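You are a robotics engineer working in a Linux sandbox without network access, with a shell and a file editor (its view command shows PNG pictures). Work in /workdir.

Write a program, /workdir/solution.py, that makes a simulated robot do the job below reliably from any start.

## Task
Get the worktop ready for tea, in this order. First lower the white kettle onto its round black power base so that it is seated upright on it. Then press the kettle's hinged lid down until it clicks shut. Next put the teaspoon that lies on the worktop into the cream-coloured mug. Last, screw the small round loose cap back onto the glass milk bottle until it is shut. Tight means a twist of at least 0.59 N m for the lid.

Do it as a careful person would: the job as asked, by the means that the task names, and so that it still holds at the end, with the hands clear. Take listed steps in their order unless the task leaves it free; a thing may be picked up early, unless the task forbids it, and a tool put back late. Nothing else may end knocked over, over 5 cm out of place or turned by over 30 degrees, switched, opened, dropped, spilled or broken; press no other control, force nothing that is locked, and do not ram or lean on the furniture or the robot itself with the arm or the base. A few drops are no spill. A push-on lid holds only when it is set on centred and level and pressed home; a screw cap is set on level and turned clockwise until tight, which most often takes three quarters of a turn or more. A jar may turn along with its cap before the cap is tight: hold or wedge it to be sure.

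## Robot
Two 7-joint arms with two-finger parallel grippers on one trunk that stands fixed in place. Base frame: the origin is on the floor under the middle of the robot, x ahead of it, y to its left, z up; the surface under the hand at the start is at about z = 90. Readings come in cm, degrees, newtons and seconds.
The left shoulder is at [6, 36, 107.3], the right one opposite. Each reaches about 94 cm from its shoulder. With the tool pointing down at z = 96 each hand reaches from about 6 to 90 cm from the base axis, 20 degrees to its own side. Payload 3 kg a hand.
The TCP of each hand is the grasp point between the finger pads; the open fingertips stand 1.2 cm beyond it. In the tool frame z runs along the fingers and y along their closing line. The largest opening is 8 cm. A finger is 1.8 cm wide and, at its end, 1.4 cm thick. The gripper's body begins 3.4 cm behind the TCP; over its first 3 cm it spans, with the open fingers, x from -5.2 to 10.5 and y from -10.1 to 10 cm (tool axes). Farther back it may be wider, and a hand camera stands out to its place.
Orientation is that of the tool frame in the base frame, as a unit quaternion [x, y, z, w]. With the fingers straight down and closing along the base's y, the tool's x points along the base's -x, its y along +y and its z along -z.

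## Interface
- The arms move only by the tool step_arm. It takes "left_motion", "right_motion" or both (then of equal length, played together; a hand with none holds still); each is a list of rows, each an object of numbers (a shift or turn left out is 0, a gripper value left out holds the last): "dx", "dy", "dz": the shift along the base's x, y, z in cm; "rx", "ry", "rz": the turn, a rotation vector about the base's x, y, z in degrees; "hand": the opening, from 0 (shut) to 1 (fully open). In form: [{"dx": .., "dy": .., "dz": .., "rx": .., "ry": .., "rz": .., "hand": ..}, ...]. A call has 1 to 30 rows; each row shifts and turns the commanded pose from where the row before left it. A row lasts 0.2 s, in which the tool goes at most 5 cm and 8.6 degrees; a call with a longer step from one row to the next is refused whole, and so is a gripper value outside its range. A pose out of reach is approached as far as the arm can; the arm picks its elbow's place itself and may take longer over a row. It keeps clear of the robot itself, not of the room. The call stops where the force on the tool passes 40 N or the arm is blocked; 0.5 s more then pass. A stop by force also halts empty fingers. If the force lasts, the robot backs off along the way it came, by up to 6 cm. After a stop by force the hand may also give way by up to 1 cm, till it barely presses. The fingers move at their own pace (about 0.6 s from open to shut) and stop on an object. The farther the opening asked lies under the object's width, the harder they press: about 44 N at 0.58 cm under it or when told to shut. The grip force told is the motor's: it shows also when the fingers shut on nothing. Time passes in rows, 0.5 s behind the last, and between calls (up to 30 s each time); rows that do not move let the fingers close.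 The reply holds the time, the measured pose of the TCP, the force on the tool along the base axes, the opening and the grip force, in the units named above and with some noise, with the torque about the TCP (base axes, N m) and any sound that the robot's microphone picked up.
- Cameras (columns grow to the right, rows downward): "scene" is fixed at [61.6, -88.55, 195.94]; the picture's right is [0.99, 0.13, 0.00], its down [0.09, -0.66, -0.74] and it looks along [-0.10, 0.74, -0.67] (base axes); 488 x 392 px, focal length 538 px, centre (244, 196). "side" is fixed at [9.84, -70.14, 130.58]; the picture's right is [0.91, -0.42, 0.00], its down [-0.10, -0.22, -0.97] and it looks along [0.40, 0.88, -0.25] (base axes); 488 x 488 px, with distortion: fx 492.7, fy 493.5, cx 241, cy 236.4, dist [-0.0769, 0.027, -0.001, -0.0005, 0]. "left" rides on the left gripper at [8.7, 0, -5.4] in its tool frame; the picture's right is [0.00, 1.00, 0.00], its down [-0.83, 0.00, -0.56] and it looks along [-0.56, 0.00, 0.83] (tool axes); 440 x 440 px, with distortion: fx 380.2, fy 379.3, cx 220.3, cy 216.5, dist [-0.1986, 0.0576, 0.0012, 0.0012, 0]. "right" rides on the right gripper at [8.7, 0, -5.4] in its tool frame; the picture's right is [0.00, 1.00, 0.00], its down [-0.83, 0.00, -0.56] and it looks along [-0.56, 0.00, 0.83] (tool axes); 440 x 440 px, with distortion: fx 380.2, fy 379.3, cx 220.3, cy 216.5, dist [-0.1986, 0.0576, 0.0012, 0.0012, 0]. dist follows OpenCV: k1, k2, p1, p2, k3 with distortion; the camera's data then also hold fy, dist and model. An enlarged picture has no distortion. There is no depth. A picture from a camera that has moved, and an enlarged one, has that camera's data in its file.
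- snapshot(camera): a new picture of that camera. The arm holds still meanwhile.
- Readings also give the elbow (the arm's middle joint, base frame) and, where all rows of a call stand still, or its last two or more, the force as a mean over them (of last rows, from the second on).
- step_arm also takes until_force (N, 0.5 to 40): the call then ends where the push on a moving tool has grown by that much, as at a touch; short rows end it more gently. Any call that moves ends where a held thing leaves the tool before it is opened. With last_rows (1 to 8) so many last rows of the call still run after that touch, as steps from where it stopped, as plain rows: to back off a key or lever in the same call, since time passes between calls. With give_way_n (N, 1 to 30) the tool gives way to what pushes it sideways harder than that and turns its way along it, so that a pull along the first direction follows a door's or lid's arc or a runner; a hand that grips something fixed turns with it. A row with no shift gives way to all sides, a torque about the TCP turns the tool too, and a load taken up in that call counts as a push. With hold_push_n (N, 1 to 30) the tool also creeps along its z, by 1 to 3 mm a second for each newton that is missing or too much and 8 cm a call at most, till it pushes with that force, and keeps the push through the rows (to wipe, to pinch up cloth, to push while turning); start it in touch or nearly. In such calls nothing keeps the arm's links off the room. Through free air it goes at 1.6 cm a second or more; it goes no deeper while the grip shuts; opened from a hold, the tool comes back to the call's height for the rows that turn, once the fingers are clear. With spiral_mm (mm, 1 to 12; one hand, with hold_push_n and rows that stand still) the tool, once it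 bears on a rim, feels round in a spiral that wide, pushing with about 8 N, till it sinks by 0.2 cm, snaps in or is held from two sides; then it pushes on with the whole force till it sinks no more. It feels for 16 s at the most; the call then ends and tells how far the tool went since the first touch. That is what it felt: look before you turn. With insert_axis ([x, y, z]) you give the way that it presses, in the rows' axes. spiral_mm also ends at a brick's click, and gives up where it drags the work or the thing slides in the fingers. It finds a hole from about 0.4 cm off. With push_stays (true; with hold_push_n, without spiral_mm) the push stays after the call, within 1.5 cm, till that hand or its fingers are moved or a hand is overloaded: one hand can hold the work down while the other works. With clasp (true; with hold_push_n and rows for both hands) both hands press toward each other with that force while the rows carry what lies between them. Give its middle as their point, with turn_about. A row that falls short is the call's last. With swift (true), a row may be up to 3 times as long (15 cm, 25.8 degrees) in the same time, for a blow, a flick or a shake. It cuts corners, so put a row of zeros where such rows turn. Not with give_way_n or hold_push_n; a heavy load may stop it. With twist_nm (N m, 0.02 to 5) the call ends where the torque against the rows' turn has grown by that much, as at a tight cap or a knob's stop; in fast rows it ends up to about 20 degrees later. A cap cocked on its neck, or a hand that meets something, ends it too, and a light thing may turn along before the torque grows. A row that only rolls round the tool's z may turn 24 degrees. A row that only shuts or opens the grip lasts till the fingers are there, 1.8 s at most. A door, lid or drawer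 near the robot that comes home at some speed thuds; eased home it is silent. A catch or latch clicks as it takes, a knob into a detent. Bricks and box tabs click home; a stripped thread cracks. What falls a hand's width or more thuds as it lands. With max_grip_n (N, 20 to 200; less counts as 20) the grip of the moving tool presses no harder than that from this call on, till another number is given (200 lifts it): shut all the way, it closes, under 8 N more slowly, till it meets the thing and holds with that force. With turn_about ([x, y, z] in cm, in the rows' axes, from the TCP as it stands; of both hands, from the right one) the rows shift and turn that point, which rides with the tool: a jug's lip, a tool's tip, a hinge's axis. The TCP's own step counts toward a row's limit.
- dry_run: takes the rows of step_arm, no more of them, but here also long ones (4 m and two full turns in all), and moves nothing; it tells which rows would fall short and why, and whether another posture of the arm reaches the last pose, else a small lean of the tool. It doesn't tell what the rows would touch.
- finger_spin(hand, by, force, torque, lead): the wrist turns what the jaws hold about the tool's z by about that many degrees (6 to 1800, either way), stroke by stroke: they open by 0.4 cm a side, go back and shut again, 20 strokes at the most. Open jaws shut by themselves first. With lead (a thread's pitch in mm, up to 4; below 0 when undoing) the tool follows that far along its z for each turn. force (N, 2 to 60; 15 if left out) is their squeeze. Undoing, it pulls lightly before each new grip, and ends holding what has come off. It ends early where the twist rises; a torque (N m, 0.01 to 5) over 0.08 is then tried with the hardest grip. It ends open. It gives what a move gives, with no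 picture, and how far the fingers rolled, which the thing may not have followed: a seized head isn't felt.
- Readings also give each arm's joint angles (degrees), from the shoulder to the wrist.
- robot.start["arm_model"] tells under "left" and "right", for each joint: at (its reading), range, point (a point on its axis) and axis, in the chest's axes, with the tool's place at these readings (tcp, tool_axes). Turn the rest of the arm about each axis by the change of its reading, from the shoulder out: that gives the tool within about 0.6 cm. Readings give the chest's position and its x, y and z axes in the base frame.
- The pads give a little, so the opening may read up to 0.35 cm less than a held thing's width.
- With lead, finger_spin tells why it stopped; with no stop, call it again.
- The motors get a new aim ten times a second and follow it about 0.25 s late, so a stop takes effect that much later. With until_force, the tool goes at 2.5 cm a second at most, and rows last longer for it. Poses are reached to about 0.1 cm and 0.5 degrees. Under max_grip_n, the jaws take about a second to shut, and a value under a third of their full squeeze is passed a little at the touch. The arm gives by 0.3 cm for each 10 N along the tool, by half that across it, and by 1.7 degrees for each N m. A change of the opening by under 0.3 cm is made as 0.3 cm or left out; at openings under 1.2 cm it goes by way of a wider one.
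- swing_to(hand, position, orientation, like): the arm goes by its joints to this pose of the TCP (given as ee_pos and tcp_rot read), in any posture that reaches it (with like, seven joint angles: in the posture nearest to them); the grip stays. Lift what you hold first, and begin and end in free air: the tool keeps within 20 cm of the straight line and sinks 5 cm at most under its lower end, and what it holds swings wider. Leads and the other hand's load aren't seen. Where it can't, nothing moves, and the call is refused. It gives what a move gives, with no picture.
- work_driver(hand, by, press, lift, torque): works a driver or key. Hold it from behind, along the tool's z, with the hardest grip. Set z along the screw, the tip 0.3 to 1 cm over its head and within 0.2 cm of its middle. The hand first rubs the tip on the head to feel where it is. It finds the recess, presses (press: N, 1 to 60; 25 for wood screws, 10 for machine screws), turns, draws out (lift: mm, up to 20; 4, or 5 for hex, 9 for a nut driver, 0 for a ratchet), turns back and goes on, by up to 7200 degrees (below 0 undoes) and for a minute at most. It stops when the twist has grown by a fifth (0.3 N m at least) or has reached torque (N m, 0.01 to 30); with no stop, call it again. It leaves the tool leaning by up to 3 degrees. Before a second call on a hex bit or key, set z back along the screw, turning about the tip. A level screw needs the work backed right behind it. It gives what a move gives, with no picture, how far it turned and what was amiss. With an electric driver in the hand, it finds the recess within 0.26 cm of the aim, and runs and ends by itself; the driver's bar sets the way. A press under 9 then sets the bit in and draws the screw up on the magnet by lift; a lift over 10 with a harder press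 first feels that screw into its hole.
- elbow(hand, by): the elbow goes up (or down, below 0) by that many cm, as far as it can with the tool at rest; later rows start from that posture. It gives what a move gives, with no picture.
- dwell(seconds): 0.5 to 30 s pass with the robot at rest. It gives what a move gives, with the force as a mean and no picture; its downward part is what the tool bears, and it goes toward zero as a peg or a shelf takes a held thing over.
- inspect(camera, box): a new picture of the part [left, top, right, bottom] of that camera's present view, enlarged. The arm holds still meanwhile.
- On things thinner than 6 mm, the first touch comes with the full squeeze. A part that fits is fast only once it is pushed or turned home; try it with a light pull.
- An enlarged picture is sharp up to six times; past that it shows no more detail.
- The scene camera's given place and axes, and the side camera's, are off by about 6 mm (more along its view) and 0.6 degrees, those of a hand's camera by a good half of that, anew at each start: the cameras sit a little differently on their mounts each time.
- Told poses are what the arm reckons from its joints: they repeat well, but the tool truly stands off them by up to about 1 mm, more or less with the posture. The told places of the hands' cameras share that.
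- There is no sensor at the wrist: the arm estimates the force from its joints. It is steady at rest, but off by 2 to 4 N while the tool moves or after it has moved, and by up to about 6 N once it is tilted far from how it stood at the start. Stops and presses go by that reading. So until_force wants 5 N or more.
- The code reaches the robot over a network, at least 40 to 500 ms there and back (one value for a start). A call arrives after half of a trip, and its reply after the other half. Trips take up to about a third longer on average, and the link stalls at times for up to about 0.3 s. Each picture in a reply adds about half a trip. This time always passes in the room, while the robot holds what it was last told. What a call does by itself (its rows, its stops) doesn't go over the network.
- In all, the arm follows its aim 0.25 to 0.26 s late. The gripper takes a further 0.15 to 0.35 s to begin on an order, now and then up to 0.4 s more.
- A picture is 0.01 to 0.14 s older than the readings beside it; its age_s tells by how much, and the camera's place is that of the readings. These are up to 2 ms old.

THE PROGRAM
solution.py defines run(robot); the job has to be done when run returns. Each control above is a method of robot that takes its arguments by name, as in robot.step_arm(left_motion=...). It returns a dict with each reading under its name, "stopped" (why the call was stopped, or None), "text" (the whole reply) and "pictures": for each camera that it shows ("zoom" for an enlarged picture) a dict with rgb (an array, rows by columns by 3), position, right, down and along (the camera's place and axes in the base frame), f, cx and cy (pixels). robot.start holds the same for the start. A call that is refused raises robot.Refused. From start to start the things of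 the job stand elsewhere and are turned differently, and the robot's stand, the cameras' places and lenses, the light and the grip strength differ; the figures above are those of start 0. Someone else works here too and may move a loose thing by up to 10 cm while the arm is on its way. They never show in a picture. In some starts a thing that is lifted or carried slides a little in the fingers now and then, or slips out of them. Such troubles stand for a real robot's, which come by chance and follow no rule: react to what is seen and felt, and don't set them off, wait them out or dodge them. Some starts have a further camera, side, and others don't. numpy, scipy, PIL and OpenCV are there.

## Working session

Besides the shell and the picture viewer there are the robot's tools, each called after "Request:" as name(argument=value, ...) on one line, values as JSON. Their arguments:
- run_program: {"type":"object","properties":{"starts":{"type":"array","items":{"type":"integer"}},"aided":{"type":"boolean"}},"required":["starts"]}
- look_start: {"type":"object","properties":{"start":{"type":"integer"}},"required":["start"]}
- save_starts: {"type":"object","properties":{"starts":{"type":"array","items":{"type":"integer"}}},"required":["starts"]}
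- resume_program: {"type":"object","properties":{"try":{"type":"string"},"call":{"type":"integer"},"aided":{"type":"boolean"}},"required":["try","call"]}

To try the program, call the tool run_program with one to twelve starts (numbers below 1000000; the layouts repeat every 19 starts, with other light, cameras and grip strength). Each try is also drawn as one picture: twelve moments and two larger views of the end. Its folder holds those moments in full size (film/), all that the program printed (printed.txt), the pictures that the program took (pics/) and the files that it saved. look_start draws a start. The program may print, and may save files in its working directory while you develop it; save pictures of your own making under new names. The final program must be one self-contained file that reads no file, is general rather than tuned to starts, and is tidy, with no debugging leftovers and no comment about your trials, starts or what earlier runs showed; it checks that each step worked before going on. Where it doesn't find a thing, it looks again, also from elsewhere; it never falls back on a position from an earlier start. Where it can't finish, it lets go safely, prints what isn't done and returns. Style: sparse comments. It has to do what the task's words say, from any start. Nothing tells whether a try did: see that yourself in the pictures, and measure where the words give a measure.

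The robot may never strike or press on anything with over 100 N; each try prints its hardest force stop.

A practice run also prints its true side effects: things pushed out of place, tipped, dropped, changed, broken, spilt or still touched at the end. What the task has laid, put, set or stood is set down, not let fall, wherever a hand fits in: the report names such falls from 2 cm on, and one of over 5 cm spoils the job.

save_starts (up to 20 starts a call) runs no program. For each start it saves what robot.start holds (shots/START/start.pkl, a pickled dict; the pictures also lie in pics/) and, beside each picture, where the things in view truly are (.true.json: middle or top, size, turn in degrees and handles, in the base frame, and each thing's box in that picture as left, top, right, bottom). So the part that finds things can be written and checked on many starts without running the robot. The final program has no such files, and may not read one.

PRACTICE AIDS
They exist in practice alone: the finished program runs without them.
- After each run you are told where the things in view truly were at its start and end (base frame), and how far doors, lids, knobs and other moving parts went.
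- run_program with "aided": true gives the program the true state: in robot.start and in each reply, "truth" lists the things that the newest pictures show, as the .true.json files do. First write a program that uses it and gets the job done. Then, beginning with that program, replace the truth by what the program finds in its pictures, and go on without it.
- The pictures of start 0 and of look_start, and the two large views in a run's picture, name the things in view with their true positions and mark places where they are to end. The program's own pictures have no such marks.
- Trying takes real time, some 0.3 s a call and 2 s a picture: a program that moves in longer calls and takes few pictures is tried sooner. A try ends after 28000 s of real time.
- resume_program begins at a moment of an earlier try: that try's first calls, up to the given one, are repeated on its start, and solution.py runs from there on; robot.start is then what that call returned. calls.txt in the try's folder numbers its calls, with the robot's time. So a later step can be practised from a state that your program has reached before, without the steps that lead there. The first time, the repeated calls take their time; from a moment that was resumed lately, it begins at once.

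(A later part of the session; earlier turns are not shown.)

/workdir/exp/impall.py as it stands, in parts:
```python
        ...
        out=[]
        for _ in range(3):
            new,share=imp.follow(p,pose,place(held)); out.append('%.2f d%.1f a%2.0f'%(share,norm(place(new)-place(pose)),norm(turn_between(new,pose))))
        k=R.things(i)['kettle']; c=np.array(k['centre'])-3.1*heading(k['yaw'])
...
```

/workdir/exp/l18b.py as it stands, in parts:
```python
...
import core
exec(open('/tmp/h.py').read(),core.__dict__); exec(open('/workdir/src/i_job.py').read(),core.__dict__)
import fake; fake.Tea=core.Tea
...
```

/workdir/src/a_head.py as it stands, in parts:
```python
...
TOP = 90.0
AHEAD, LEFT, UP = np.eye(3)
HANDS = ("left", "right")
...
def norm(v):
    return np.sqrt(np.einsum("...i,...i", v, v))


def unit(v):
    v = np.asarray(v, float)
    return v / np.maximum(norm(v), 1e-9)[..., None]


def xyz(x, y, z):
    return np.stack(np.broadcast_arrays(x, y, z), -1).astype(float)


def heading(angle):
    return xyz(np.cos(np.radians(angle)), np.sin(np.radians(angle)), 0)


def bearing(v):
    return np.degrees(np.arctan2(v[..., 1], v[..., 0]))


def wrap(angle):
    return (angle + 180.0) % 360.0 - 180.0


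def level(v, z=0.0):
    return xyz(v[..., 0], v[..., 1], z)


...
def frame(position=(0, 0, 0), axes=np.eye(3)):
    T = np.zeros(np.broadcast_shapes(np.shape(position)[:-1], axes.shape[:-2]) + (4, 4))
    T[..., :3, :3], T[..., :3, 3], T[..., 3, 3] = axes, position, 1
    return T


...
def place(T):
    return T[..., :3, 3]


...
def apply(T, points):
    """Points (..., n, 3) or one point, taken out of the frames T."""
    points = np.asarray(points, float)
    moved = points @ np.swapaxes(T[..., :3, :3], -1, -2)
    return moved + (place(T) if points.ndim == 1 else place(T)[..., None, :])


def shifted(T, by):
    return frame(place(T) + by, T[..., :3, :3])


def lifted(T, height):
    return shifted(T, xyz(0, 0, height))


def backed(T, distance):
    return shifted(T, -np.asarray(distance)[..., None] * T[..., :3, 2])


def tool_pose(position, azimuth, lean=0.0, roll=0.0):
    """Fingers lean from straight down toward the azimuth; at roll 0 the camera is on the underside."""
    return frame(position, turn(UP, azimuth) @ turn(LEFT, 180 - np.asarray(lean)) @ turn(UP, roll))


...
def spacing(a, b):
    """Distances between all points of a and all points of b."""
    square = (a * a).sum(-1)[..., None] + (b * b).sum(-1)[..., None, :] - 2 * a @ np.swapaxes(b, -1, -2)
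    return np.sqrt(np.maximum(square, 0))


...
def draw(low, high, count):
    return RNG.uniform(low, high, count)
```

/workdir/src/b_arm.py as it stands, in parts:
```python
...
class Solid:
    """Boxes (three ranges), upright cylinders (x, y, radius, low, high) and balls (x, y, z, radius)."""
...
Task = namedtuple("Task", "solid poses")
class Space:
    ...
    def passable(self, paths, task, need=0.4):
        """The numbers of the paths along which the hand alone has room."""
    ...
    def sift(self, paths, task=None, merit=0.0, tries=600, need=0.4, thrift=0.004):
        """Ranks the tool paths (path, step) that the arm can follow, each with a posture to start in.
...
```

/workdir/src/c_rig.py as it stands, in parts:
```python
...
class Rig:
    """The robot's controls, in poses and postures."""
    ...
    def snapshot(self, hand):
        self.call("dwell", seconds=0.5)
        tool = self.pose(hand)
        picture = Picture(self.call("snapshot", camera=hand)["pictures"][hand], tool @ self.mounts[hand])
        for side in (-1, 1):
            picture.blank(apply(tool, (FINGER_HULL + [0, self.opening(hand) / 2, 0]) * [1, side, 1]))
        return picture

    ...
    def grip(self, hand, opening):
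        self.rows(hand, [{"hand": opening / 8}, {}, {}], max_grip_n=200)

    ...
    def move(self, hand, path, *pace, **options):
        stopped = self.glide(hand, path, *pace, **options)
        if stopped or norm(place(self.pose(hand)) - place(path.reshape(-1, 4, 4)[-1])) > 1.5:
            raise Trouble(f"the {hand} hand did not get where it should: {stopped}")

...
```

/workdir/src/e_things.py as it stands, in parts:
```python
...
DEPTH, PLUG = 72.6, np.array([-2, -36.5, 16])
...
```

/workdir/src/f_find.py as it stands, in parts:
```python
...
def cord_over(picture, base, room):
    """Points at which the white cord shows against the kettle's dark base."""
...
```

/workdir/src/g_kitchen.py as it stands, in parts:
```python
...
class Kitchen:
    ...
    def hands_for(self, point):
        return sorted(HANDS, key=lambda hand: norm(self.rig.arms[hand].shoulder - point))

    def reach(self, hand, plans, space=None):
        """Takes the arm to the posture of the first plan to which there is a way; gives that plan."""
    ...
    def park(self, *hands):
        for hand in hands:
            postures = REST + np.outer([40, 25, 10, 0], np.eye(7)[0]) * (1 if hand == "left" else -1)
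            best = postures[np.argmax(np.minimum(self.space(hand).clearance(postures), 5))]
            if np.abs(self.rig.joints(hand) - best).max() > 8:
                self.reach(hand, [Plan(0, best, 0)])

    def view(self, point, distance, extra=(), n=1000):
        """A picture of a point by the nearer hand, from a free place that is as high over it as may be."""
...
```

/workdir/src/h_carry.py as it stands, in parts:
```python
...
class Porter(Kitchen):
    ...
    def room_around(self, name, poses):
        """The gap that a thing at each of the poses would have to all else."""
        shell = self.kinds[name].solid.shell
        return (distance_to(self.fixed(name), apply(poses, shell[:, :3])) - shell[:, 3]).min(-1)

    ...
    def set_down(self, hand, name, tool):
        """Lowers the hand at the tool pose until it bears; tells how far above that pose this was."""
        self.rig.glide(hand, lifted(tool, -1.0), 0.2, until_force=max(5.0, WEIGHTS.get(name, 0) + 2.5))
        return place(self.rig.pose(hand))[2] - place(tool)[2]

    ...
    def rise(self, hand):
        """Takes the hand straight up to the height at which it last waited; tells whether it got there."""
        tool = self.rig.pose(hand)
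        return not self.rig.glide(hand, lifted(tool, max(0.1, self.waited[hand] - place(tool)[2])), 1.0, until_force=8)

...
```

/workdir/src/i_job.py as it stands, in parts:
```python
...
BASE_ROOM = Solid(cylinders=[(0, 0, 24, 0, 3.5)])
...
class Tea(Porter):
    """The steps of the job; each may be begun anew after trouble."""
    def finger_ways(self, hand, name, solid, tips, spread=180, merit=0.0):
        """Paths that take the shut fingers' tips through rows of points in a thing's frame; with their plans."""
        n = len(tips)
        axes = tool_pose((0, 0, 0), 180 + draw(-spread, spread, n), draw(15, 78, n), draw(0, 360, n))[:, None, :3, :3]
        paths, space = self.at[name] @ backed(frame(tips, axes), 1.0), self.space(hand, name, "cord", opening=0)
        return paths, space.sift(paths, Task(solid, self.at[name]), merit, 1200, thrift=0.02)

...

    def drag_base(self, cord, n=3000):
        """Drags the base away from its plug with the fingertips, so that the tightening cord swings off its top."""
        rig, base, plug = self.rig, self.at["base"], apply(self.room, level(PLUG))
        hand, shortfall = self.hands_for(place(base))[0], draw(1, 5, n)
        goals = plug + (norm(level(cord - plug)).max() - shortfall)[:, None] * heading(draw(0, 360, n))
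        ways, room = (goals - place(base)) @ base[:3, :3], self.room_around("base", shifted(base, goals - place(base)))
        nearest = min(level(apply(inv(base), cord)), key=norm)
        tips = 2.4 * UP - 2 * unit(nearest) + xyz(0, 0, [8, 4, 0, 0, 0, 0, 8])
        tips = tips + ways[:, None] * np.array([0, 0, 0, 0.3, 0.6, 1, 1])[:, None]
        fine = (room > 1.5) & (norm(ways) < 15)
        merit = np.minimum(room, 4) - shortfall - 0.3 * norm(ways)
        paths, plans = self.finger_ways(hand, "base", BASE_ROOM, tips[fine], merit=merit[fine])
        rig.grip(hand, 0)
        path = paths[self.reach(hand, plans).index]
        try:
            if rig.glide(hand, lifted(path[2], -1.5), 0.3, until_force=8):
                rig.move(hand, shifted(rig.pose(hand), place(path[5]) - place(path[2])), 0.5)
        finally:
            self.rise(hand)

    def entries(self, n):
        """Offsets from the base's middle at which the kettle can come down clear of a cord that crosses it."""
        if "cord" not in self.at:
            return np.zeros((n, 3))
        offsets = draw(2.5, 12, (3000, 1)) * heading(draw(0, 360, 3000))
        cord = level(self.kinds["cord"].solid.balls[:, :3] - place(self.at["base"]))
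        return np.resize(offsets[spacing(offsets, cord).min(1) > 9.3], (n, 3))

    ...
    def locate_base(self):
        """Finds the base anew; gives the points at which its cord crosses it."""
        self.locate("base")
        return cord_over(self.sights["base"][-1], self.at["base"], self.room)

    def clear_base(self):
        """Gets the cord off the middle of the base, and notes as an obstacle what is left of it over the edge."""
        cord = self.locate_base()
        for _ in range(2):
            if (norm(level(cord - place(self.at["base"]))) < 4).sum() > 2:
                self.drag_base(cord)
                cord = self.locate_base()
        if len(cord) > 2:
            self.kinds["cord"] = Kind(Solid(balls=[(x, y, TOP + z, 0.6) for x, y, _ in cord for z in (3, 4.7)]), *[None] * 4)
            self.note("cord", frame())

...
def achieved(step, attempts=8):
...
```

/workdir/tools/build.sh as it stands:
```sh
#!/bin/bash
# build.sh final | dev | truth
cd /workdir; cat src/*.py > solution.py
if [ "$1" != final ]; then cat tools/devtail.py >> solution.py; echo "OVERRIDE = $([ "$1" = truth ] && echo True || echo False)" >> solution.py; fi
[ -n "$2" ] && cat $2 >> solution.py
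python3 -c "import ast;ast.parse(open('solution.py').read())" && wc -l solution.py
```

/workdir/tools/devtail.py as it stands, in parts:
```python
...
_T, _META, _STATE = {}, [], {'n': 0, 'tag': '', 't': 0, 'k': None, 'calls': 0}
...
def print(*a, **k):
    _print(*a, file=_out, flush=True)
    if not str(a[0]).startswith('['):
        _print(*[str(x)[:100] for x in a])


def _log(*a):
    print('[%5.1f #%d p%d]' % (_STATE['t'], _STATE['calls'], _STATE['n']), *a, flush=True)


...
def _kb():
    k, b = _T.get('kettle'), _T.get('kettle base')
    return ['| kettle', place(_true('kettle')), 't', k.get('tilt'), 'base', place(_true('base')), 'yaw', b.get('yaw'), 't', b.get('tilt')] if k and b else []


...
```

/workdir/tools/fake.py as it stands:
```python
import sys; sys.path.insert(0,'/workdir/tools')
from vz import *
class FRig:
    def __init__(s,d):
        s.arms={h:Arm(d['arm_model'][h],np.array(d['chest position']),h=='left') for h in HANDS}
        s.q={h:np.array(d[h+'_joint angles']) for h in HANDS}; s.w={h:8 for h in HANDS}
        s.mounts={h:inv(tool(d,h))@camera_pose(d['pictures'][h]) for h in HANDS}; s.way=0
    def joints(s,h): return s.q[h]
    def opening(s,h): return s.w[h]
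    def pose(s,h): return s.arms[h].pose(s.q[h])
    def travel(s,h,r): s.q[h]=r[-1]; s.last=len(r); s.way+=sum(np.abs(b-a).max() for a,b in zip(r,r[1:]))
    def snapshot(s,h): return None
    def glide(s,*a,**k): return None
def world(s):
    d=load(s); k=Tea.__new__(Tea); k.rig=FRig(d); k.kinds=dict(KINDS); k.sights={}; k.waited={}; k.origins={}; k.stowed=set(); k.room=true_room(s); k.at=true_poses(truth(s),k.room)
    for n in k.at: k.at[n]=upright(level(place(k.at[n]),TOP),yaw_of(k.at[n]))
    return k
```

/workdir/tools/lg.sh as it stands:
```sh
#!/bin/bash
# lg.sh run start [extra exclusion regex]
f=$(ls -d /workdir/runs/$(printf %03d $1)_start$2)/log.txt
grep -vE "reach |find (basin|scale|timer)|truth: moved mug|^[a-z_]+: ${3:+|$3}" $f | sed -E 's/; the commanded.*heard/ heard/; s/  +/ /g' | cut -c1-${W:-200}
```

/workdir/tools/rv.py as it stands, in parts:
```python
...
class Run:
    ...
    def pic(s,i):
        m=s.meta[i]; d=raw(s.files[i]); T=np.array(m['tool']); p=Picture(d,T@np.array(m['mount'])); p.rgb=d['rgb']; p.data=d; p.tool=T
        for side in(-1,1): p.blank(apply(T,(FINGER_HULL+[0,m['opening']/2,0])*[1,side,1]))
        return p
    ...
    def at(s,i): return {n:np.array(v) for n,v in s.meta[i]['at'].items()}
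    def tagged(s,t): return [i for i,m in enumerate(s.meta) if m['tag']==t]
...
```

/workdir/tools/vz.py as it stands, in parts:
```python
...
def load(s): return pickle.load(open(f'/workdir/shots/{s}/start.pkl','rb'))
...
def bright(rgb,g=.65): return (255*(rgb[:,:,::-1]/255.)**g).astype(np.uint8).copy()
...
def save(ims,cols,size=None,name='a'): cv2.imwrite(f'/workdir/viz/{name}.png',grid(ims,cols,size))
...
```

Request:
run_program(starts=[18,13], aided=true)

```text
start 18: the program ran to its end; ended at 126 s after 68 calls; force stops 0; side effects: none; picture: runs/037_start18/film.png
truly, at the start (base frame, cm): kettle middle [49.7, 35.3, 99.8], turned -90.0 degrees; kettle base top [95.4, 52.1, 91.7], turned 37.0 degrees; kettle lid middle [49.8, 33.2, 115.6], turned to 81.8 degrees (shut 0.0, open 82.0); teaspoon middle [72.3, 2.1, 90.7], turned 45.0 degrees; mug middle [64.9, 36.1, 94.7], turned 97.0 degrees; glass milk bottle middle [45.1, 8.0, 99.4], turned 86.0 degrees; lid middle [55.0, -12.0, 90.6], turned -90.0 degrees; kettle switch middle [40.1, 32.9, 92.2], turned to 0.0 degrees (shut 0.0, open 14.0)
truly, at the end (base frame, cm): kettle middle [49.7, 35.3, 99.8], turned -90.0 degrees; kettle base top [95.4, 52.1, 91.7], turned 37.0 degrees; kettle lid middle [49.8, 33.2, 115.6], turned to 81.8 degrees (shut 0.0, open 82.0); teaspoon middle [72.3, 2.1, 90.7], turned 45.0 degrees; mug middle [64.9, 36.1, 94.7], turned 97.0 degrees; glass milk bottle middle [45.1, 8.0, 99.4], turned 86.0 degrees; kettle base cord middle [99.0, 42.3, 96.9]; kettle base plug middle [108.8, 26.0, 107.0], turned -90.0 degrees; tea box middle [100.0, 37.0, 154.9], turned -87.0 degrees; dial middle [69.0, 53.0, 94.8], turned to 0.0 degrees (shut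 0.0, open 355.0); kettle base middle [95.4, 52.1, 91.1], turned 57.0 degrees; kitchen timer middle [69.0, 53.0, 91.7], turned -75.0 degrees; salt shaker middle [100.0, 24.0, 155.4], turned -90.0 degrees; kitchen scale middle [75.5, 20.0, 90.9], turned -90.0 degrees
truly, parts that move: kettle lid turns from 0 (shut) to 82 (open) degrees: 81.8 at the start, 81.8 to 81.8 on the way, 81.8 at the end; kettle switch turns from 0 (shut) to 14 (open) degrees: 0 at the start, 0 to 0 on the way, 0 at the end; dial turns from 0 (shut) to 355 (open) degrees: 0 at the start, 0 to 0 on the way, 0 at the end; kitchen scale tare button slides from 0 (shut) to 2 (open) mm: -0 at the start, -0 to -0 on the way, -0 at the end
seat_kettle: there is no free way for the left arm
seat_kettle: there is no free way for the left arm

start 13: the program ran to its end; ended at 178 s after 90 calls; force stops 0; side effects: none; picture: runs/037_start13/film.png
truly, at the start (base frame, cm): kettle middle [52.4, 41.2, 99.8], turned -62.0 degrees; kettle base top [92.6, 44.6, 91.7], turned 120.0 degrees; kettle lid middle [53.4, 39.3, 115.6], turned to 81.8 degrees (shut 0.0, open 82.0); teaspoon middle [48.8, -25.5, 90.7], turned 142.0 degrees; mug middle [59.3, 8.7, 94.7], turned -114.0 degrees; glass milk bottle middle [82.8, 0.5, 99.4], turned -81.0 degrees; kettle switch middle [44.9, 34.6, 92.2], turned to 0.0 degrees (shut 0.0, open 14.0)
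truly, at the end (base frame, cm): kettle middle [93.6, 41.8, 101.4], turned -77.0 degrees; kettle lid middle [94.1, 39.7, 117.2], turned to 81.8 degrees (shut 0.0, open 82.0); teaspoon middle [48.8, -25.5, 90.7], turned 142.0 degrees; mug middle [59.3, 8.7, 94.7], turned -114.0 degrees; glass milk bottle middle [82.8, 0.5, 99.4], turned -81.0 degrees; kettle base cord middle [98.2, 30.2, 96.5]; kettle switch middle [84.7, 37.3, 93.8], turned to 0.0 degrees (shut 0.0, open 14.0); kettle base plug middle [113.8, 21.0, 107.0], turned -90.0 degrees; kitchen scale middle [80.5, 15.0, 90.9], turned -90.0 degrees; kettle base middle [92.6, 44.6, 91.1], turned 140.0 degrees; dial middle [74.0, 48.0, 94.8], turned to 0.0 degrees (shut 0.0, open 355.0); kitchen timer middle [74.0, 48.0, 91.7], turned -75.0 degrees; glass storage jar middle [105.0, 46.0, 159.2], turned -90.0 degrees; measuring jug middle [103.0, 2.0, 97.2], turned -120.0 degrees
truly, parts that move: kettle lid turns from 0 (shut) to 82 (open) degrees: 81.8 at the start, 81.8 to 82 on the way, 81.8 at the end; kettle switch turns from 0 (shut) to 14 (open) degrees: 0 at the start, 0 to 0 on the way, 0 at the end; dial turns from 0 (shut) to 355 (open) degrees: 0 at the start, 0 to 0 on the way, 0 at the end; kitchen scale tare button slides from 0 (shut) to 2 (open) mm: -0 at the start, -0 to -0 on the way, -0 at the end
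```

```bash
cd /workdir && W=420 tools/lg.sh 37 13 'find (basin|scale|timer|mug|bottle|cap|spoon)'; W=200 tools/lg.sh 37 18 'find (basin|scale|timer|mug|bottle|cap|spoon)' | head; cat > exp/drag.py <<'EOF'
import sys; sys.path.insert(0,'/workdir/tools')
from fake import *
from rv import Run
R=Run(37,18); k=world(18); i=8; k.at=R.at(9); k.room=R.room; k.park(*HANDS)
cord=cord_over(R.pic(i),k.at['base'],k.room); print(len(cord),place(k.at['base']))
n=3000; self=k
base, plug = self.at["base"], apply(self.room, level(PLUG)); print(plug,norm(level(cord - plug)).max())
shortfall = draw(1, 5, n)
goals = plug + (norm(level(cord - plug)).max() - shortfall)[:, None] * heading(draw(0, 360, n))
ways, room = (goals - place(base)) @ base[:3, :3], self.room_around("base", shifted(base, goals - place(base)))
nearest = min(level(apply(inv(base), cord)), key=norm); print(nearest)
tips = 2.4 * UP - 2 * unit(nearest) + xyz(0, 0, [8, 4, 0, 0, 0, 0, 8])
tips = tips + ways[:, None] * np.array([0, 0, 0, 0.3, 0.6, 1, 1])[:, None]
fine = (room > 1.5) & (norm(ways) < 15); print(fine.sum(),ways[fine][:10],room[fine][:10])
for h in (3.5,2.5):
  paths, plans = self.finger_ways('left', "base", Solid(cylinders=[(0, 0, 24, 0, h)]), tips[fine]); print(len(plans))
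EOF
python3 exp/drag.py
```

```text
[ 4.4 #4 p2] room [114.82 56.3 90. ] -0.3580986219567646
[ 4.4 #4 p2] ===== seat_kettle
[ 27.5 #19 p7] find kettle 0.61 err [ 0.43 -0. 0. ] yaw -0.9 tilt 0
[ 27.5 #19 p7] find base 0.52 err [ 0.65 -0.32 0. ] yaw -0.0 tilt None
[ 45.9 #21 p7] surveyed; room [115.02 56.5 90. ] 0.11936620731892159 None
[ 49.3 #24 p8] find kettle 0.68 err [0.18 0.01 0. ] yaw -0.7 tilt 0
[ 55.1 #27 p9] find base 0.80 err [-0.15 -0.32 0. ] yaw -0.0 tilt 0
[ 55.1 #27 p9] cord 14 nearest 7.2 | kettle [50.94 43.94 90. ] t 0 base [92.6 44.6 90. ] yaw 140.0 t 0
[ 55.1 #27 p9] carry kettle left from [51.12 43.94 90. ] yaw [-63. -77.] to [92.45 44.28 91.7 ] entry [2.5 1.2] lifts [1 1 1 8 8 8 8 8 8 8 8 8] open 4.6
[ 72.8 #32 p10] confirm kettle 0.60 err [0.18 0.08 0. ] yaw -2.4 tilt 0
[ 78.6 #35 p11] confirm kettle 0.57 err [0.18 0.09 0. ] yaw -2.4 tilt 0
[ 85.2 #37 p11] grip left 2.48 37.0 [ 54.74 36.05 107.89]
[143.5 #71 p22] set_down left 0.48 [1.0, -1.8, -0.8] [-0.53, -0.14, 0.25] 2.47 | kettle [94.65 45.38 92.2 ] t 0 base [92.6 44.6 90. ] yaw 140.0 t 0
[155.3 #77 p23] set_down left -0.12 [4.1, 0.8, 7.2] [-0.21, -0.06, 0.05] 2.47 | kettle [92.55 44.61 91.3 ] t 2 base [92.6 44.6 90. ] yaw 140.0 t 0
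[162.1 #80 p23] legs [1.5 w2.48 s0.97 d0.0 a0 t0] [1.3 w2.48 s0.93 d0.0 a0 t0] [3.1 w2.48 s0.90 d0.0 a0 t0] [7.8 w2.48 s0.88 d0.0 a0 t0] [7.8 w2.48 s0.88 d0.0 a0 t0] [7.8 w2.48 s0.90 d0.0 a0 t0] [7.8 w2.48 s0.91 d0.0 a0 t0] [7.9 w2.48 s0.90 d0.0 a0 t0] [7.8 w2.48 s0.91 d0.0 a0 t0] [7.8 w2.47 s0.92 d0.0 a0 t0] [2.6 w2.47 s0.92 d0.6 a2 t2]
[168.1 #84 p24] find kettle 0.60 err [-0.7 -0.2 0.1] yaw -0.2 tilt 0
[168.1 #84 p24] final | kettle [92.9 44.82 91.6 ] t 0 base [92.6 44.6 90. ] yaw 140.0 t 0
[ 3.7 #4 p2] room [110.74 62.55 90. ] 0.6445775195221761
[ 3.7 #4 p2] ===== seat_kettle
[ 23.8 #20 p7] find kettle 0.65 err [0.17 0.26 0. ] yaw 0.5 tilt 0
[ 23.8 #20 p7] find base 0.57 err [0.47 0.06 0. ] yaw -0.0 tilt None
[ 42.5 #22 p7] surveyed; room [109.68 61.99 90. ] 0.35809862195676445 None
[ 45.6 #25 p8] find kettle 0.77 err [0.43 0.16 0. ] yaw -0.7 tilt 0
[ 52.4 #29 p9] find base 0.78 err [-0.15 0.1 0. ] yaw -0.0 tilt 0
[ 52.4 #29 p9] cord 58 nearest 0.4 | kettle [49.7 38.4 90. ] t 0 base [95.4 52.1 90. ] yaw 57.0 t 0
[ 55.4 #30 p9] grip left 0.0 37.3 [ 86.61 47.01 113.88]
[ 55.4 #30 p9] TROUBLE there is no free way for the left arm
58 [95.25 52.2  90.  ]
[107.45  24.9   90.  ] 36.76041188592726
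[-0.4 -0.   0. ]
72 [[-11.87  -5.64   0.  ]
 [-10.03  -3.24   0.  ]
 [-10.84  -3.9    0.  ]
 [-12.28  -5.25   0.  ]
 [ -8.13  -2.34   0.  ]
 [-10.21  -3.19   0.  ]
 [-12.99  -3.14   0.  ]
 [-12.51  -5.     0.  ]
 [-12.94  -7.44   0.  ]
 [-11.49  -5.33   0.  ]] [3.35 3.58 3.99 2.84 2.67 3.53 1.76 2.54 3.21 3.62]
0
0
```

```bash
cd /workdir && sed -n '/def passable/,/return index/p' src/b_arm.py; cat >> exp/drag.py <<'EOF'
tips=np.resize(tips[fine],(6000,7,3)); n=len(tips)
az,lean,roll=draw(0,360,n),draw(15,78,n),draw(0,360,n)
axes = tool_pose((0, 0, 0), az,lean,roll)[:, None, :3, :3]
paths, space = self.at['base'] @ backed(frame(tips, axes), 1.0), self.space('left', 'base', "cord", opening=0)
for h in (3.5,2.4,0.1):
    task=Task(Solid(cylinders=[(0, 0, 24, 0, h)]),base)
    idx=space.passable(paths,task); print(h,len(idx))
    for sub in (slice(0,7),slice(0,3),slice(2,3),slice(2,6)):
        pl=space.sift(paths[:,sub],task,0,3000); print('  ',sub,len(pl),[(int(wrap(az[p.index])),int(lean[p.index]),int(roll[p.index]),round(p.score,1)) for p in pl[:6]])
EOF
python3 exp/drag.py | tail -15
```

```text
    def passable(self, paths, task, need=0.4):
        """The numbers of the paths along which the hand alone has room."""
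        index = np.flatnonzero(norm(place(paths) - self.arm.shoulder).max(1) < 100)
        for step in RNG.permutation(paths.shape[1]):
            here = task and Task(task.solid, np.broadcast_to(task.poses, paths.shape)[index, step])
            centres = apply(paths[index, step], self.riding[:, :3])
            index = index[self.gaps(centres, self.riding[:, 3], len(HAND_BALLS), here) > need]
        return index
 [-12.51  -5.     0.  ]
 [-12.94  -7.44   0.  ]
 [-11.49  -5.33   0.  ]] [3.35 3.58 3.99 2.84 2.67 3.53 1.76 2.54 3.21 3.62]
0
0
3.5 411
   slice(0, 7, None) 0 []
   slice(0, 3, None) 0 []
   slice(2, 3, None) 0 []
   slice(2, 6, None) 0 []
2.4 636
   slice(0, 7, None) 0 []
   slice(0, 3, None) 0 []
   slice(2, 3, None) 0 []
   slice(2, 6, None) 0 []Traceback (most recent call last):
  File "/workdir/exp/drag.py", line 22, in <module>
    task=Task(Solid(cylinders=[(0, 0, 24, 0, h)]),base)
              ~~~~~^^^^^^^^^^^^^^^^^^^^^^^^^^^^^^
  File "/workdir/src/b_arm.py", line 116, in __init__
    self.bounds = corners.min(0) - 12, corners.max(0) + 12
                  ~~~~~~~~~~~^^^
    return umr_minimum(a, axis, None, out, keepdims, initial, where)
ValueError: zero-size array to reduction operation minimum which has no identity
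```

```bash
cd /workdir && python3 - <<'EOF'
p='src/i_job.py'; s=open(p).read()
old=s[s.index('    def drag_base('):s.index('    def entries(')]
new='''    def base_drags(self, hand, cord, n=20000):
        """Ways of dragging the base nearer with the fingertips, at best from behind the cord and till it tightens."""
        pose, base, plug = self.at["base"], place(self.at["base"]), apply(self.room, level(PLUG))
        spots, shoulder = base + draw(0, 6, (n, 1)) * heading(draw(0, 360, n)), self.rig.arms[hand].shoulder
        cord = level(cord, TOP)
        gaps = spacing(spots, cord)
        behind = norm(spots - shoulder) > norm(cord - shoulder)[gaps.argmin(1)]
        spans = np.where(behind, norm(cord - plug).max() - 1, norm(base - plug)) - draw(0, 3, n)
        ways = plug + spans[:, None] * heading(bearing(base - plug) + draw(-30, 30, n)) - base
        gain, room = norm(base - shoulder) - norm(base + ways - shoulder), self.room_around("base", shifted(pose, ways))
        fine = (gaps.min(1) > 2) & (room > 1.5) & (gain > 4)
        tips = (spots[:, None] + ways[:, None] * np.c_[[0, 0, 0, 0.3, 0.6, 1, 1]] + xyz(0, 0, [10, 6, 2.4, 2.4, 2.4, 2.4, 10]))
        merit = spans + 0.5 * np.minimum(room, 4) + 0.5 * np.minimum(gain, 8) - 0.2 * norm(ways)
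        return self.finger_ways(hand, "base", BASE_ROOM, apply(inv(pose), tips[fine]), merit=merit[fine])

    def drag_base(self, cord):
        """Drags the base away from its plug, so that the cord pulls it round and swings off its top."""
        rig, hand = self.rig, self.hands_for(place(self.at["base"]))[0]
        rig.grip(hand, 0)
        paths, plans = self.base_drags(hand, cord)
        path = paths[self.reach(hand, plans).index]
        try:
            if rig.glide(hand, lifted(path[2], -1.5), 0.3, until_force=8):
                rig.move(hand, shifted(rig.pose(hand), place(path[5]) - place(path[2])), 0.5)
        finally:
            self.rise(hand)

'''
s=s.replace(old,new).replace("for _ in range(2):\n            if (norm(level(cord","for _ in range(3):\n            if (norm(level(cord")
open(p,'w').write(s)
EOF
cat > exp/drag.py <<'EOF'
import sys; sys.path.insert(0,'/workdir/tools')
from fake import *
from rv import Run
R=Run(37,18); k=world(18); i=8; k.at=R.at(9); k.room=R.room; k.park(*HANDS)
cord=cord_over(R.pic(i),k.at['base'],k.room); print(len(cord),place(k.at['base']))
for sh in ((0,0,0),(-5,-3,0),(-8,-5,0)):
    k.at['base']=shifted(R.at(9)['base'],sh); t=time.time()
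    paths,plans=k.base_drags('left',cord+sh); print(sh,len(paths),len(plans),time.time()-t)
    for p in plans[:4]:
        P=paths[p.index]; print('  ',place(P[2])-place(k.at['base']),place(P[5])-place(P[2]),P[2][:3,2],round(p.score,1))
EOF
python3 exp/drag.py
```

```text
58 [95.25 52.2  90.  ]
(0, 0, 0) 1736 0 0.7292752265930176
(-5, -3, 0) 1437 0 0.697242021560669
(-8, -5, 0) 513 19 0.6991193294525146
   [1.29 0.95 3.36] [-7.25 -3.18  0.  ] [ 0.24 -0.15 -0.96] 36.5
   [1.29 0.95 3.36] [-7.25 -3.18  0.  ] [ 0.24 -0.15 -0.96] 36.5
   [1.12 1.34 3.33] [-4.58  0.72  0.  ] [ 0.34 -0.12 -0.93] 35.9
   [1.12 1.34 3.33] [-4.58  0.72  0.  ] [ 0.34 -0.12 -0.93] 35.9
```

```bash
cd /workdir && cat > exp/drag.py <<'EOF'
import sys; sys.path.insert(0,'/workdir/tools')
from fake import *
from rv import Run
R=Run(37,18); k=world(18); i=8; k.at=R.at(9); k.room=R.room; k.park(*HANDS)
cord=cord_over(R.pic(i),k.at['base'],k.room); print(len(cord),place(k.at['base']),{n:place(p) for n,p in k.at.items()})
del k.at['kettle']
for sh in ((0,0,0),(-3,-3,0),(-5,-3,0),(-8,-5,0)):
    k.at['base']=shifted(R.at(9)['base'],sh); t=time.time()
    paths,plans=k.base_drags('left',cord+sh); print(sh,len(paths),len(plans),time.time()-t)
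    for p in plans[:8:2]:
        P=paths[p.index]; print('  ',place(P[2])-place(k.at['base']),place(P[5])-place(P[2]),P[2][:3,2],round(p.score,1))
EOF
python3 exp/drag.py
```

```text
58 [95.25 52.2  90.  ] {'basin': array([ 82.54, -31.53,  90.  ]), 'scale': array([75.84, 20.33, 90.  ]), 'timer': array([69.12, 52.94, 90.  ]), 'kettle': array([50.13, 38.56, 90.  ]), 'base': array([95.25, 52.2 , 90.  ]), 'mug': array([65.43, 34.52, 90.  ]), 'bottle': array([45.27,  8.17, 90.  ]), 'cap': array([ 54.99, -11.8 ,  90.  ]), 'spoon': array([72.4 ,  2.61, 90.  ])}
(0, 0, 0) 1736 51 0.7076690196990967
   [-4.86 -3.97  3.3 ] [-4.84 -2.97  0.  ] [ 0.28  0.32 -0.9 ] 34.1
   [-4.86 -3.97  3.3 ] [-4.84 -2.97  0.  ] [ 0.28  0.32 -0.9 ] 33.4
   [-4.86 -3.97  3.3 ] [-4.84 -2.97  0.  ] [ 0.28  0.32 -0.9 ] 33.2
   [-4.86 -3.97  3.3 ] [-4.84 -2.97  0.  ] [ 0.28  0.32 -0.9 ] 33.1
(-3, -3, 0) 2232 107 0.7161352634429932
   [1.39 2.66 3.23] [-8.63  0.71  0.  ] [ 0.48  0.29 -0.83] 35.1
   [-3.04 -1.58  3.36] [-5.98 -5.56  0.  ] [ 0.26  0.08 -0.96] 34.8
   [-3.04 -1.58  3.36] [-5.98 -5.56  0.  ] [ 0.26  0.08 -0.96] 34.4
   [-5.29 -1.57  3.36] [-4.11 -5.08  0.  ] [ 0.26 -0.04 -0.96] 33.6
(-5, -3, 0) 1467 109 0.6924862861633301
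   [-3.5  -3.76  3.3 ] [-4.21 -4.52  0.  ] [ 0.31 -0.3  -0.9 ] 34.3
   [-3.39 -3.3   3.35] [-6.39 -7.16  0.  ] [ 0.29 -0.08 -0.95] 34.2
   [-3.5  -3.76  3.3 ] [-4.21 -4.52  0.  ] [ 0.31 -0.3  -0.9 ] 34.0
   [-3.39 -3.3   3.35] [-6.39 -7.16  0.  ] [ 0.29 -0.08 -0.95] 33.9
(-8, -5, 0) 551 197 0.7222318649291992
   [2.66 1.24 3.35] [-4.39  0.09  0.  ] [ 0.3  -0.   -0.95] 38.8
   [2.66 1.24 3.35] [-4.39  0.09  0.  ] [ 0.3  -0.   -0.95] 38.8
   [2.66 1.24 3.35] [-4.39  0.09  0.  ] [ 0.3  -0.   -0.95] 38.7
   [2.66 1.24 3.35] [-4.39  0.09  0.  ] [ 0.3  -0.   -0.95] 38.7
```

View /workdir/runs/036_start18/film/07_143s.png

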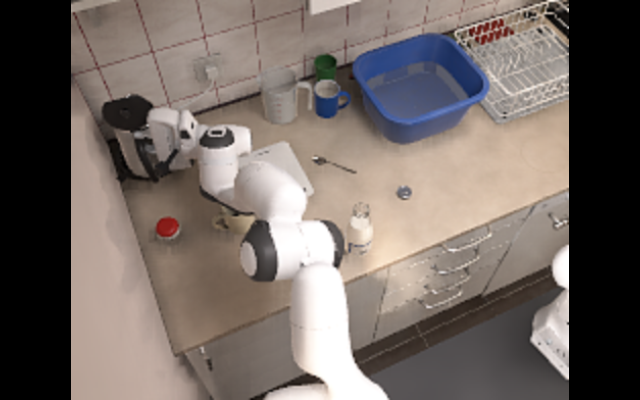

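```bash
cd /workdir && W=230 tools/lg.sh 35 18 'reach|find|confirm|legs|surveyed|grip' | head -24; cat > extra/oncord.py <<'EOF'


def run(robot):
    try:
        tea = Tea(Rig(robot))
        tea.clear_base = lambda: tea.locate_base()
        def land(load, entry, seat):
            tea.set_down(load.hand, "kettle", seat @ load.held)
            for dz in (0.2, 0.2, 0.2):
                tea.rig.glide(load.hand, lifted(tea.rig.pose(load.hand), -dz), 0.1)
                tea.rig.snapshot(load.hand)
                _log('sunk', place(load.pose()), tea.rig.read['left_force'], *_kb())
        tea.feel_for_seat = land
        achieved(tea.seat_kettle, 1)
        _log('final', *_kb())
        for k in range(2):
            _STATE['tag'] = 'after'
            tea.view(place(tea.at['base']) + 3 * UP + [0, -6 * k, 0], 40)
            _log('final', *_kb())
        achieved(tea.shut_lid, 2)
        tea.view(place(tea.at['base']) + 3 * UP, 40)
        _log('final', *_kb())
    finally:
        _json.dump(_META, open('meta.json', 'w'))
EOF
tools/build.sh dev extra/oncord.py
```

```text
[ 4.0 #4 p2] room [110.74 62.55 90. ] 0.6445775195221761
[ 4.0 #4 p2] ===== seat_kettle
[ 52.4 #29 p9] carry kettle left from [49.64 38.87 90. ] yaw [-89. -91.] to [95.3 52.18 91.7 ] lift 11.0 11.0 open 4.6
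[142.6 #80 p23] set_down left 1.20 [3.6, -0.9, -3.2] [-0.35, -0.27, 0.26] 2.38
[206.1 #121 p35] set_down left -0.06 [0.2, -0.7, -7.9] [-0.35, -0.57, 0.17] 2.38
[211.7 #123 p35] TROUBLE the kettle does not meet its base
[211.7 #123 p35] ===== seat_kettle
[263.6 #148 p42] carry kettle left from [49.8 38.67 90. ] yaw [-89. -82.] to [95.5 51.69 91.7 ] lift 7.8 7.8 open 4.6
[344.9 #197 p56] set_down left 0.70 [2.8, -0.2, -5.3] [-0.42, -0.32, 0.24] 2.39
[350.7 #199 p56] set_down left 0.77 [2.4, -0.6, -4.8] [-0.5, -0.31, 0.19] 2.39
[409.2 #238 p68] set_down left 0.03 [3.2, 0.1, -8.7] [-0.35, -0.33, 0.32] 2.38
[413.6 #240 p68] TROUBLE the base's recess is not to be felt
[413.6 #240 p68] ===== seat_kettle
[465.2 #266 p75] carry kettle left from [49.44 38.47 90. ] yaw [ -84. -100.] to [95.66 51.51 91.7 ] lift 11.0 11.0 open 4.6
[552.0 #315 p89] set_down left 0.57 [3.4, 0.7, -2.8] [-0.35, -0.27, 0.04] 2.43
[558.2 #317 p89] set_down left 0.60 [2.0, 2.6, -4.2] [-0.19, -0.36, 0.07] 2.43
[619.3 #356 p101] set_down left -0.03 [0.7, 1.1, -6.2] [-0.55, -0.12, 0.27] 2.43
[624.2 #358 p101] TROUBLE the base's recess is not to be felt
[624.2 #358 p101] ===== seat_kettle
[675.4 #384 p108] carry kettle left from [49.62 38.76 90. ] yaw [ -85. -109.] to [95.71 51.53 91.7 ] lift 11.0 11.0 open 4.6
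[769.8 #437 p122] set_down left 0.90 [2.4, -0.6, -4.1] [-0.45, -0.23, 0.04] 2.38
[833.4 #478 p134] set_down left 0.47 [2.0, 0.5, -8.1] [-0.5, -0.17, 0.39] 2.38
[837.8 #480 p134] TROUBLE the kettle does not meet its base
[837.8 #480 p134] ===== seat_kettle
2204 solution.py
```

Request:
run_program(starts=[18,37], aided=true)

```text
start 18: the program ran to its end; ended at 193 s after 119 calls; force stops 0; side effects: none; picture: runs/038_start18/film.png
truly, at the start (base frame, cm): kettle middle [49.7, 35.3, 99.8], turned -90.0 degrees; kettle base top [95.4, 52.1, 91.7], turned 37.0 degrees; kettle lid middle [49.8, 33.2, 115.6], turned to 81.8 degrees (shut 0.0, open 82.0); teaspoon middle [72.3, 2.1, 90.7], turned 45.0 degrees; mug middle [64.9, 36.1, 94.7], turned 97.0 degrees; glass milk bottle middle [45.1, 8.0, 99.4], turned 86.0 degrees; lid middle [55.0, -12.0, 90.6], turned -90.0 degrees; kettle switch middle [40.1, 32.9, 92.2], turned to 0.0 degrees (shut 0.0, open 14.0)
truly, at the end (base frame, cm): kettle middle [94.3, 48.2, 101.9], turned -90.0 degrees; kettle base top [96.0, 51.3, 91.7], turned 38.0 degrees; kettle lid middle [93.5, 50.3, 112.1], turned to -0.0 degrees (shut 0.0, open 82.0); teaspoon middle [72.3, 2.1, 90.7], turned 45.0 degrees; mug middle [64.9, 36.1, 94.7], turned 97.0 degrees; glass milk bottle middle [45.1, 8.0, 99.4], turned 86.0 degrees; kettle base plug middle [108.8, 26.0, 107.0], turned -91.0 degrees; kettle base cord middle [99.8, 41.8, 95.2]; kettle switch middle [85.3, 46.4, 93.4], turned to -0.0 degrees (shut 0.0, open 14.0); kettle base middle [96.0, 51.3, 91.1], turned 58.0 degrees; tea box middle [100.0, 37.0, 154.9], turned -87.0 degrees; dial middle [69.0, 53.0, 94.8], turned to 0.0 degrees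 (shut 0.0, open 355.0); kitchen scale middle [75.5, 20.0, 90.9], turned -90.0 degrees; salt shaker middle [100.0, 24.0, 155.4], turned -90.0 degrees; kitchen timer middle [69.0, 53.0, 91.7], turned -75.0 degrees; measuring jug middle [98.0, 7.0, 97.2], turned -120.0 degrees
truly, parts that move: kettle lid turns from 0 (shut) to 82 (open) degrees: 81.8 at the start, -0 to 81.9 on the way, -0 at the end; kettle switch turns from 0 (shut) to 14 (open) degrees: 0 at the start, 0 to 0 on the way, -0 at the end; dial turns from 0 (shut) to 355 (open) degrees: 0 at the start, 0 to 0 on the way, 0 at the end; kitchen scale tare button slides from 0 (shut) to 2 (open) mm: -0 at the start, -0 to -0 on the way, -0 at the end

start 37: the program ran to its end; ended at 174 s after 117 calls; force stops 0; side effects: none; picture: runs/038_start37/film.png
truly, at the start (base frame, cm): kettle middle [49.7, 35.3, 99.8], turned -90.0 degrees; kettle base top [95.4, 52.1, 91.7], turned 37.0 degrees; kettle lid middle [49.8, 33.2, 115.6], turned to 81.8 degrees (shut 0.0, open 82.0); teaspoon middle [72.3, 2.1, 90.7], turned 45.0 degrees; mug middle [64.9, 36.1, 94.7], turned 97.0 degrees; glass milk bottle middle [45.1, 8.0, 99.4], turned 86.0 degrees
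truly, at the end (base frame, cm): kettle middle [97.0, 49.2, 102.0], turned -88.0 degrees; kettle base top [96.0, 51.3, 91.7], turned 39.0 degrees; kettle lid middle [97.7, 52.2, 112.0], turned to -0.0 degrees (shut 0.0, open 82.0); teaspoon middle [72.3, 2.1, 90.7], turned 45.0 degrees; mug middle [64.9, 36.1, 94.7], turned 97.0 degrees; glass milk bottle middle [45.1, 8.0, 99.4], turned 86.0 degrees; kettle base plug middle [108.8, 26.0, 107.0], turned -90.0 degrees; kettle base cord middle [99.6, 41.6, 95.2]; kettle switch middle [86.8, 46.3, 95.3], turned to -0.0 degrees (shut 0.0, open 14.0); kettle base middle [96.0, 51.3, 91.1], turned 59.0 degrees; kitchen scale middle [75.5, 20.0, 90.9], turned -90.0 degrees; measuring jug middle [98.0, 7.0, 97.2], turned -120.0 degrees; dial middle [69.0, 53.0, 94.8], turned to 0.0 degrees (shut 0.0, open 355.0); kitchen timer middle [69.0, 53.0, 91.7], turned -75.0 degrees; tea box middle [100.0, 37.0, 154.9], turned -87.0 degrees; salt shaker middle [100.0, 24.0, 155.4], turned -90.0 degrees
truly, parts that move: kettle lid turns from 0 (shut) to 82 (open) degrees: 81.8 at the start, -0 to 81.9 on the way, -0 at the end; kettle switch turns from 0 (shut) to 14 (open) degrees: 0 at the start, 0 to 0 on the way, -0 at the end; dial turns from 0 (shut) to 355 (open) degrees: 0 at the start, 0 to 0 on the way, 0 at the end; kitchen scale tare button slides from 0 (shut) to 2 (open) mm: -0 at the start, -0 to -0 on the way, -0 at the end
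```

```bash
cd /workdir && for s in 18 37; do W=230 tools/lg.sh 38 $s 'reach|find|confirm|legs|surveyed|grip' | tail -n +4; done; python3 - <<'EOF'
import sys; sys.path.insert(0,'/workdir/tools')
from rv import *
ims=[]
for s in (18,37):
    R=Run(38,s); ii=R.tagged('after'); ims+= [bright(R.pic(i).rgb) for i in (ii[0],ii[-1])]
save(ims,4)
EOF
```

```text
[ 49.4 #29 p9] carry kettle left from [49.91 38.73 90. ] yaw [-90. -91.] to [95.3 52.13 91.7 ] entry [0. 0.] lifts [ 1 11 11 11 11 11 8 8 8 4 4 4] open 4.6
[132.8 #81 p24] set_down left 0.47 [2.3, -2.9, -2.9] [-0.43, -0.34, 0.51] 2.41 | kettle [95. 51.9 91.9] t 2 base [95.9 51.4 90. ] yaw 58.0 t 0
[135.6 #84 p25] sunk [95.43 52.05 92.27] [2.1, -1.9, 0.2] | kettle [95. 51.9 92. ] t 1 base [95.9 51.4 90. ] yaw 58.0 t 0
[138.7 #87 p26] sunk [95.35 52.05 92.2 ] [0.7, -3.5, 3.1] | kettle [94.9 51.9 91.9] t 2 base [95.9 51.4 90. ] yaw 58.0 t 0
[142.0 #90 p27] sunk [95.38 52.07 92.21] [0.9, -3.6, 5.8] | kettle [94.9 51.9 91.9] t 2 base [95.9 51.4 90. ] yaw 58.0 t 0
[154.6 #96 p28] final | kettle [94.3 51.3 90.8] t 6 base [95.9 51.3 90. ] yaw 58.0 t 0
[159.0 #99 p29] final | kettle [94.3 51.3 90.8] t 6 base [95.9 51.3 90. ] yaw 58.0 t 0
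[162.9 #102 p30] final | kettle [94.3 51.3 90.8] t 6 base [95.9 51.3 90. ] yaw 58.0 t 0
[162.9 #102 p30] ===== shut_lid
[172.8 #105 p30] truth: kettle lid 81.9 -> -0.0
[172.8 #105 p30] step_arm stopped: heard: click
[179.9 #111 p31] lid marked 0.90
[188.5 #115 p31] step_arm stopped: stopped in row 14 (left hand): the force on the tool changed by as much as was asked heard: None
[192.6 #119 p32] final | kettle [94.3 51.3 90.8] t 6 base [96. 51.3 90. ] yaw 58.0 t 0
[ 45.1 #30 p9] carry kettle left from [49.75 38.22 90. ] yaw [-91. -88.] to [95.83 52.17 91.7 ] entry [0. 0.] lifts [1 1 8 8 8 8 8 8 8 4 4 4] open 4.6
[118.3 #80 p24] set_down left 0.52 [-0.2, -3.2, -2.4] [-0.49, -0.14, 0.14] 2.44 | kettle [95.95 52.1 92.1 ] t 1 base [95.9 51.4 90. ] yaw 58.0 t 0
[120.8 #83 p25] sunk [95.94 52.19 92.33] [0.4, -3.3, 0.8] | kettle [95.95 52.1 92.1 ] t 1 base [95.9 51.4 90. ] yaw 58.0 t 0
[123.4 #86 p26] sunk [95.98 52.18 92.26] [0.5, -3.9, 3.0] | kettle [95.95 52.1 92. ] t 1 base [95.9 51.4 90. ] yaw 58.0 t 0
[126.0 #89 p27] sunk [95.97 52.16 92.24] [0.7, -3.6, 4.7] | kettle [95.95 52.1 92. ] t 1 base [95.9 51.4 90. ] yaw 58.0 t 0
[139.6 #96 p28] final | kettle [96.89 52.3 91.4 ] t 5 base [96. 51.3 90. ] yaw 39.0 t None
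[143.6 #99 p29] final | kettle [96.89 52.3 91.4 ] t 5 base [96. 51.3 90. ] yaw 59.0 t 0
[146.7 #102 p30] final | kettle [96.89 52.3 91.4 ] t 5 base [96. 51.3 90. ] yaw 59.0 t 0
[146.7 #102 p30] ===== shut_lid
[155.6 #105 p30] truth: kettle lid 81.8 -> -0.0
[155.6 #105 p30] step_arm stopped: heard: click
[160.2 #109 p31] lid marked 0.96
[170.2 #113 p31] step_arm stopped: stopped in row 21 (left hand): the force on the tool changed by as much as was asked heard: None
[174.2 #117 p32] final | kettle [96.89 52.3 91.4 ] t 5 base [96. 51.3 90. ] yaw 59.0 t 0
```

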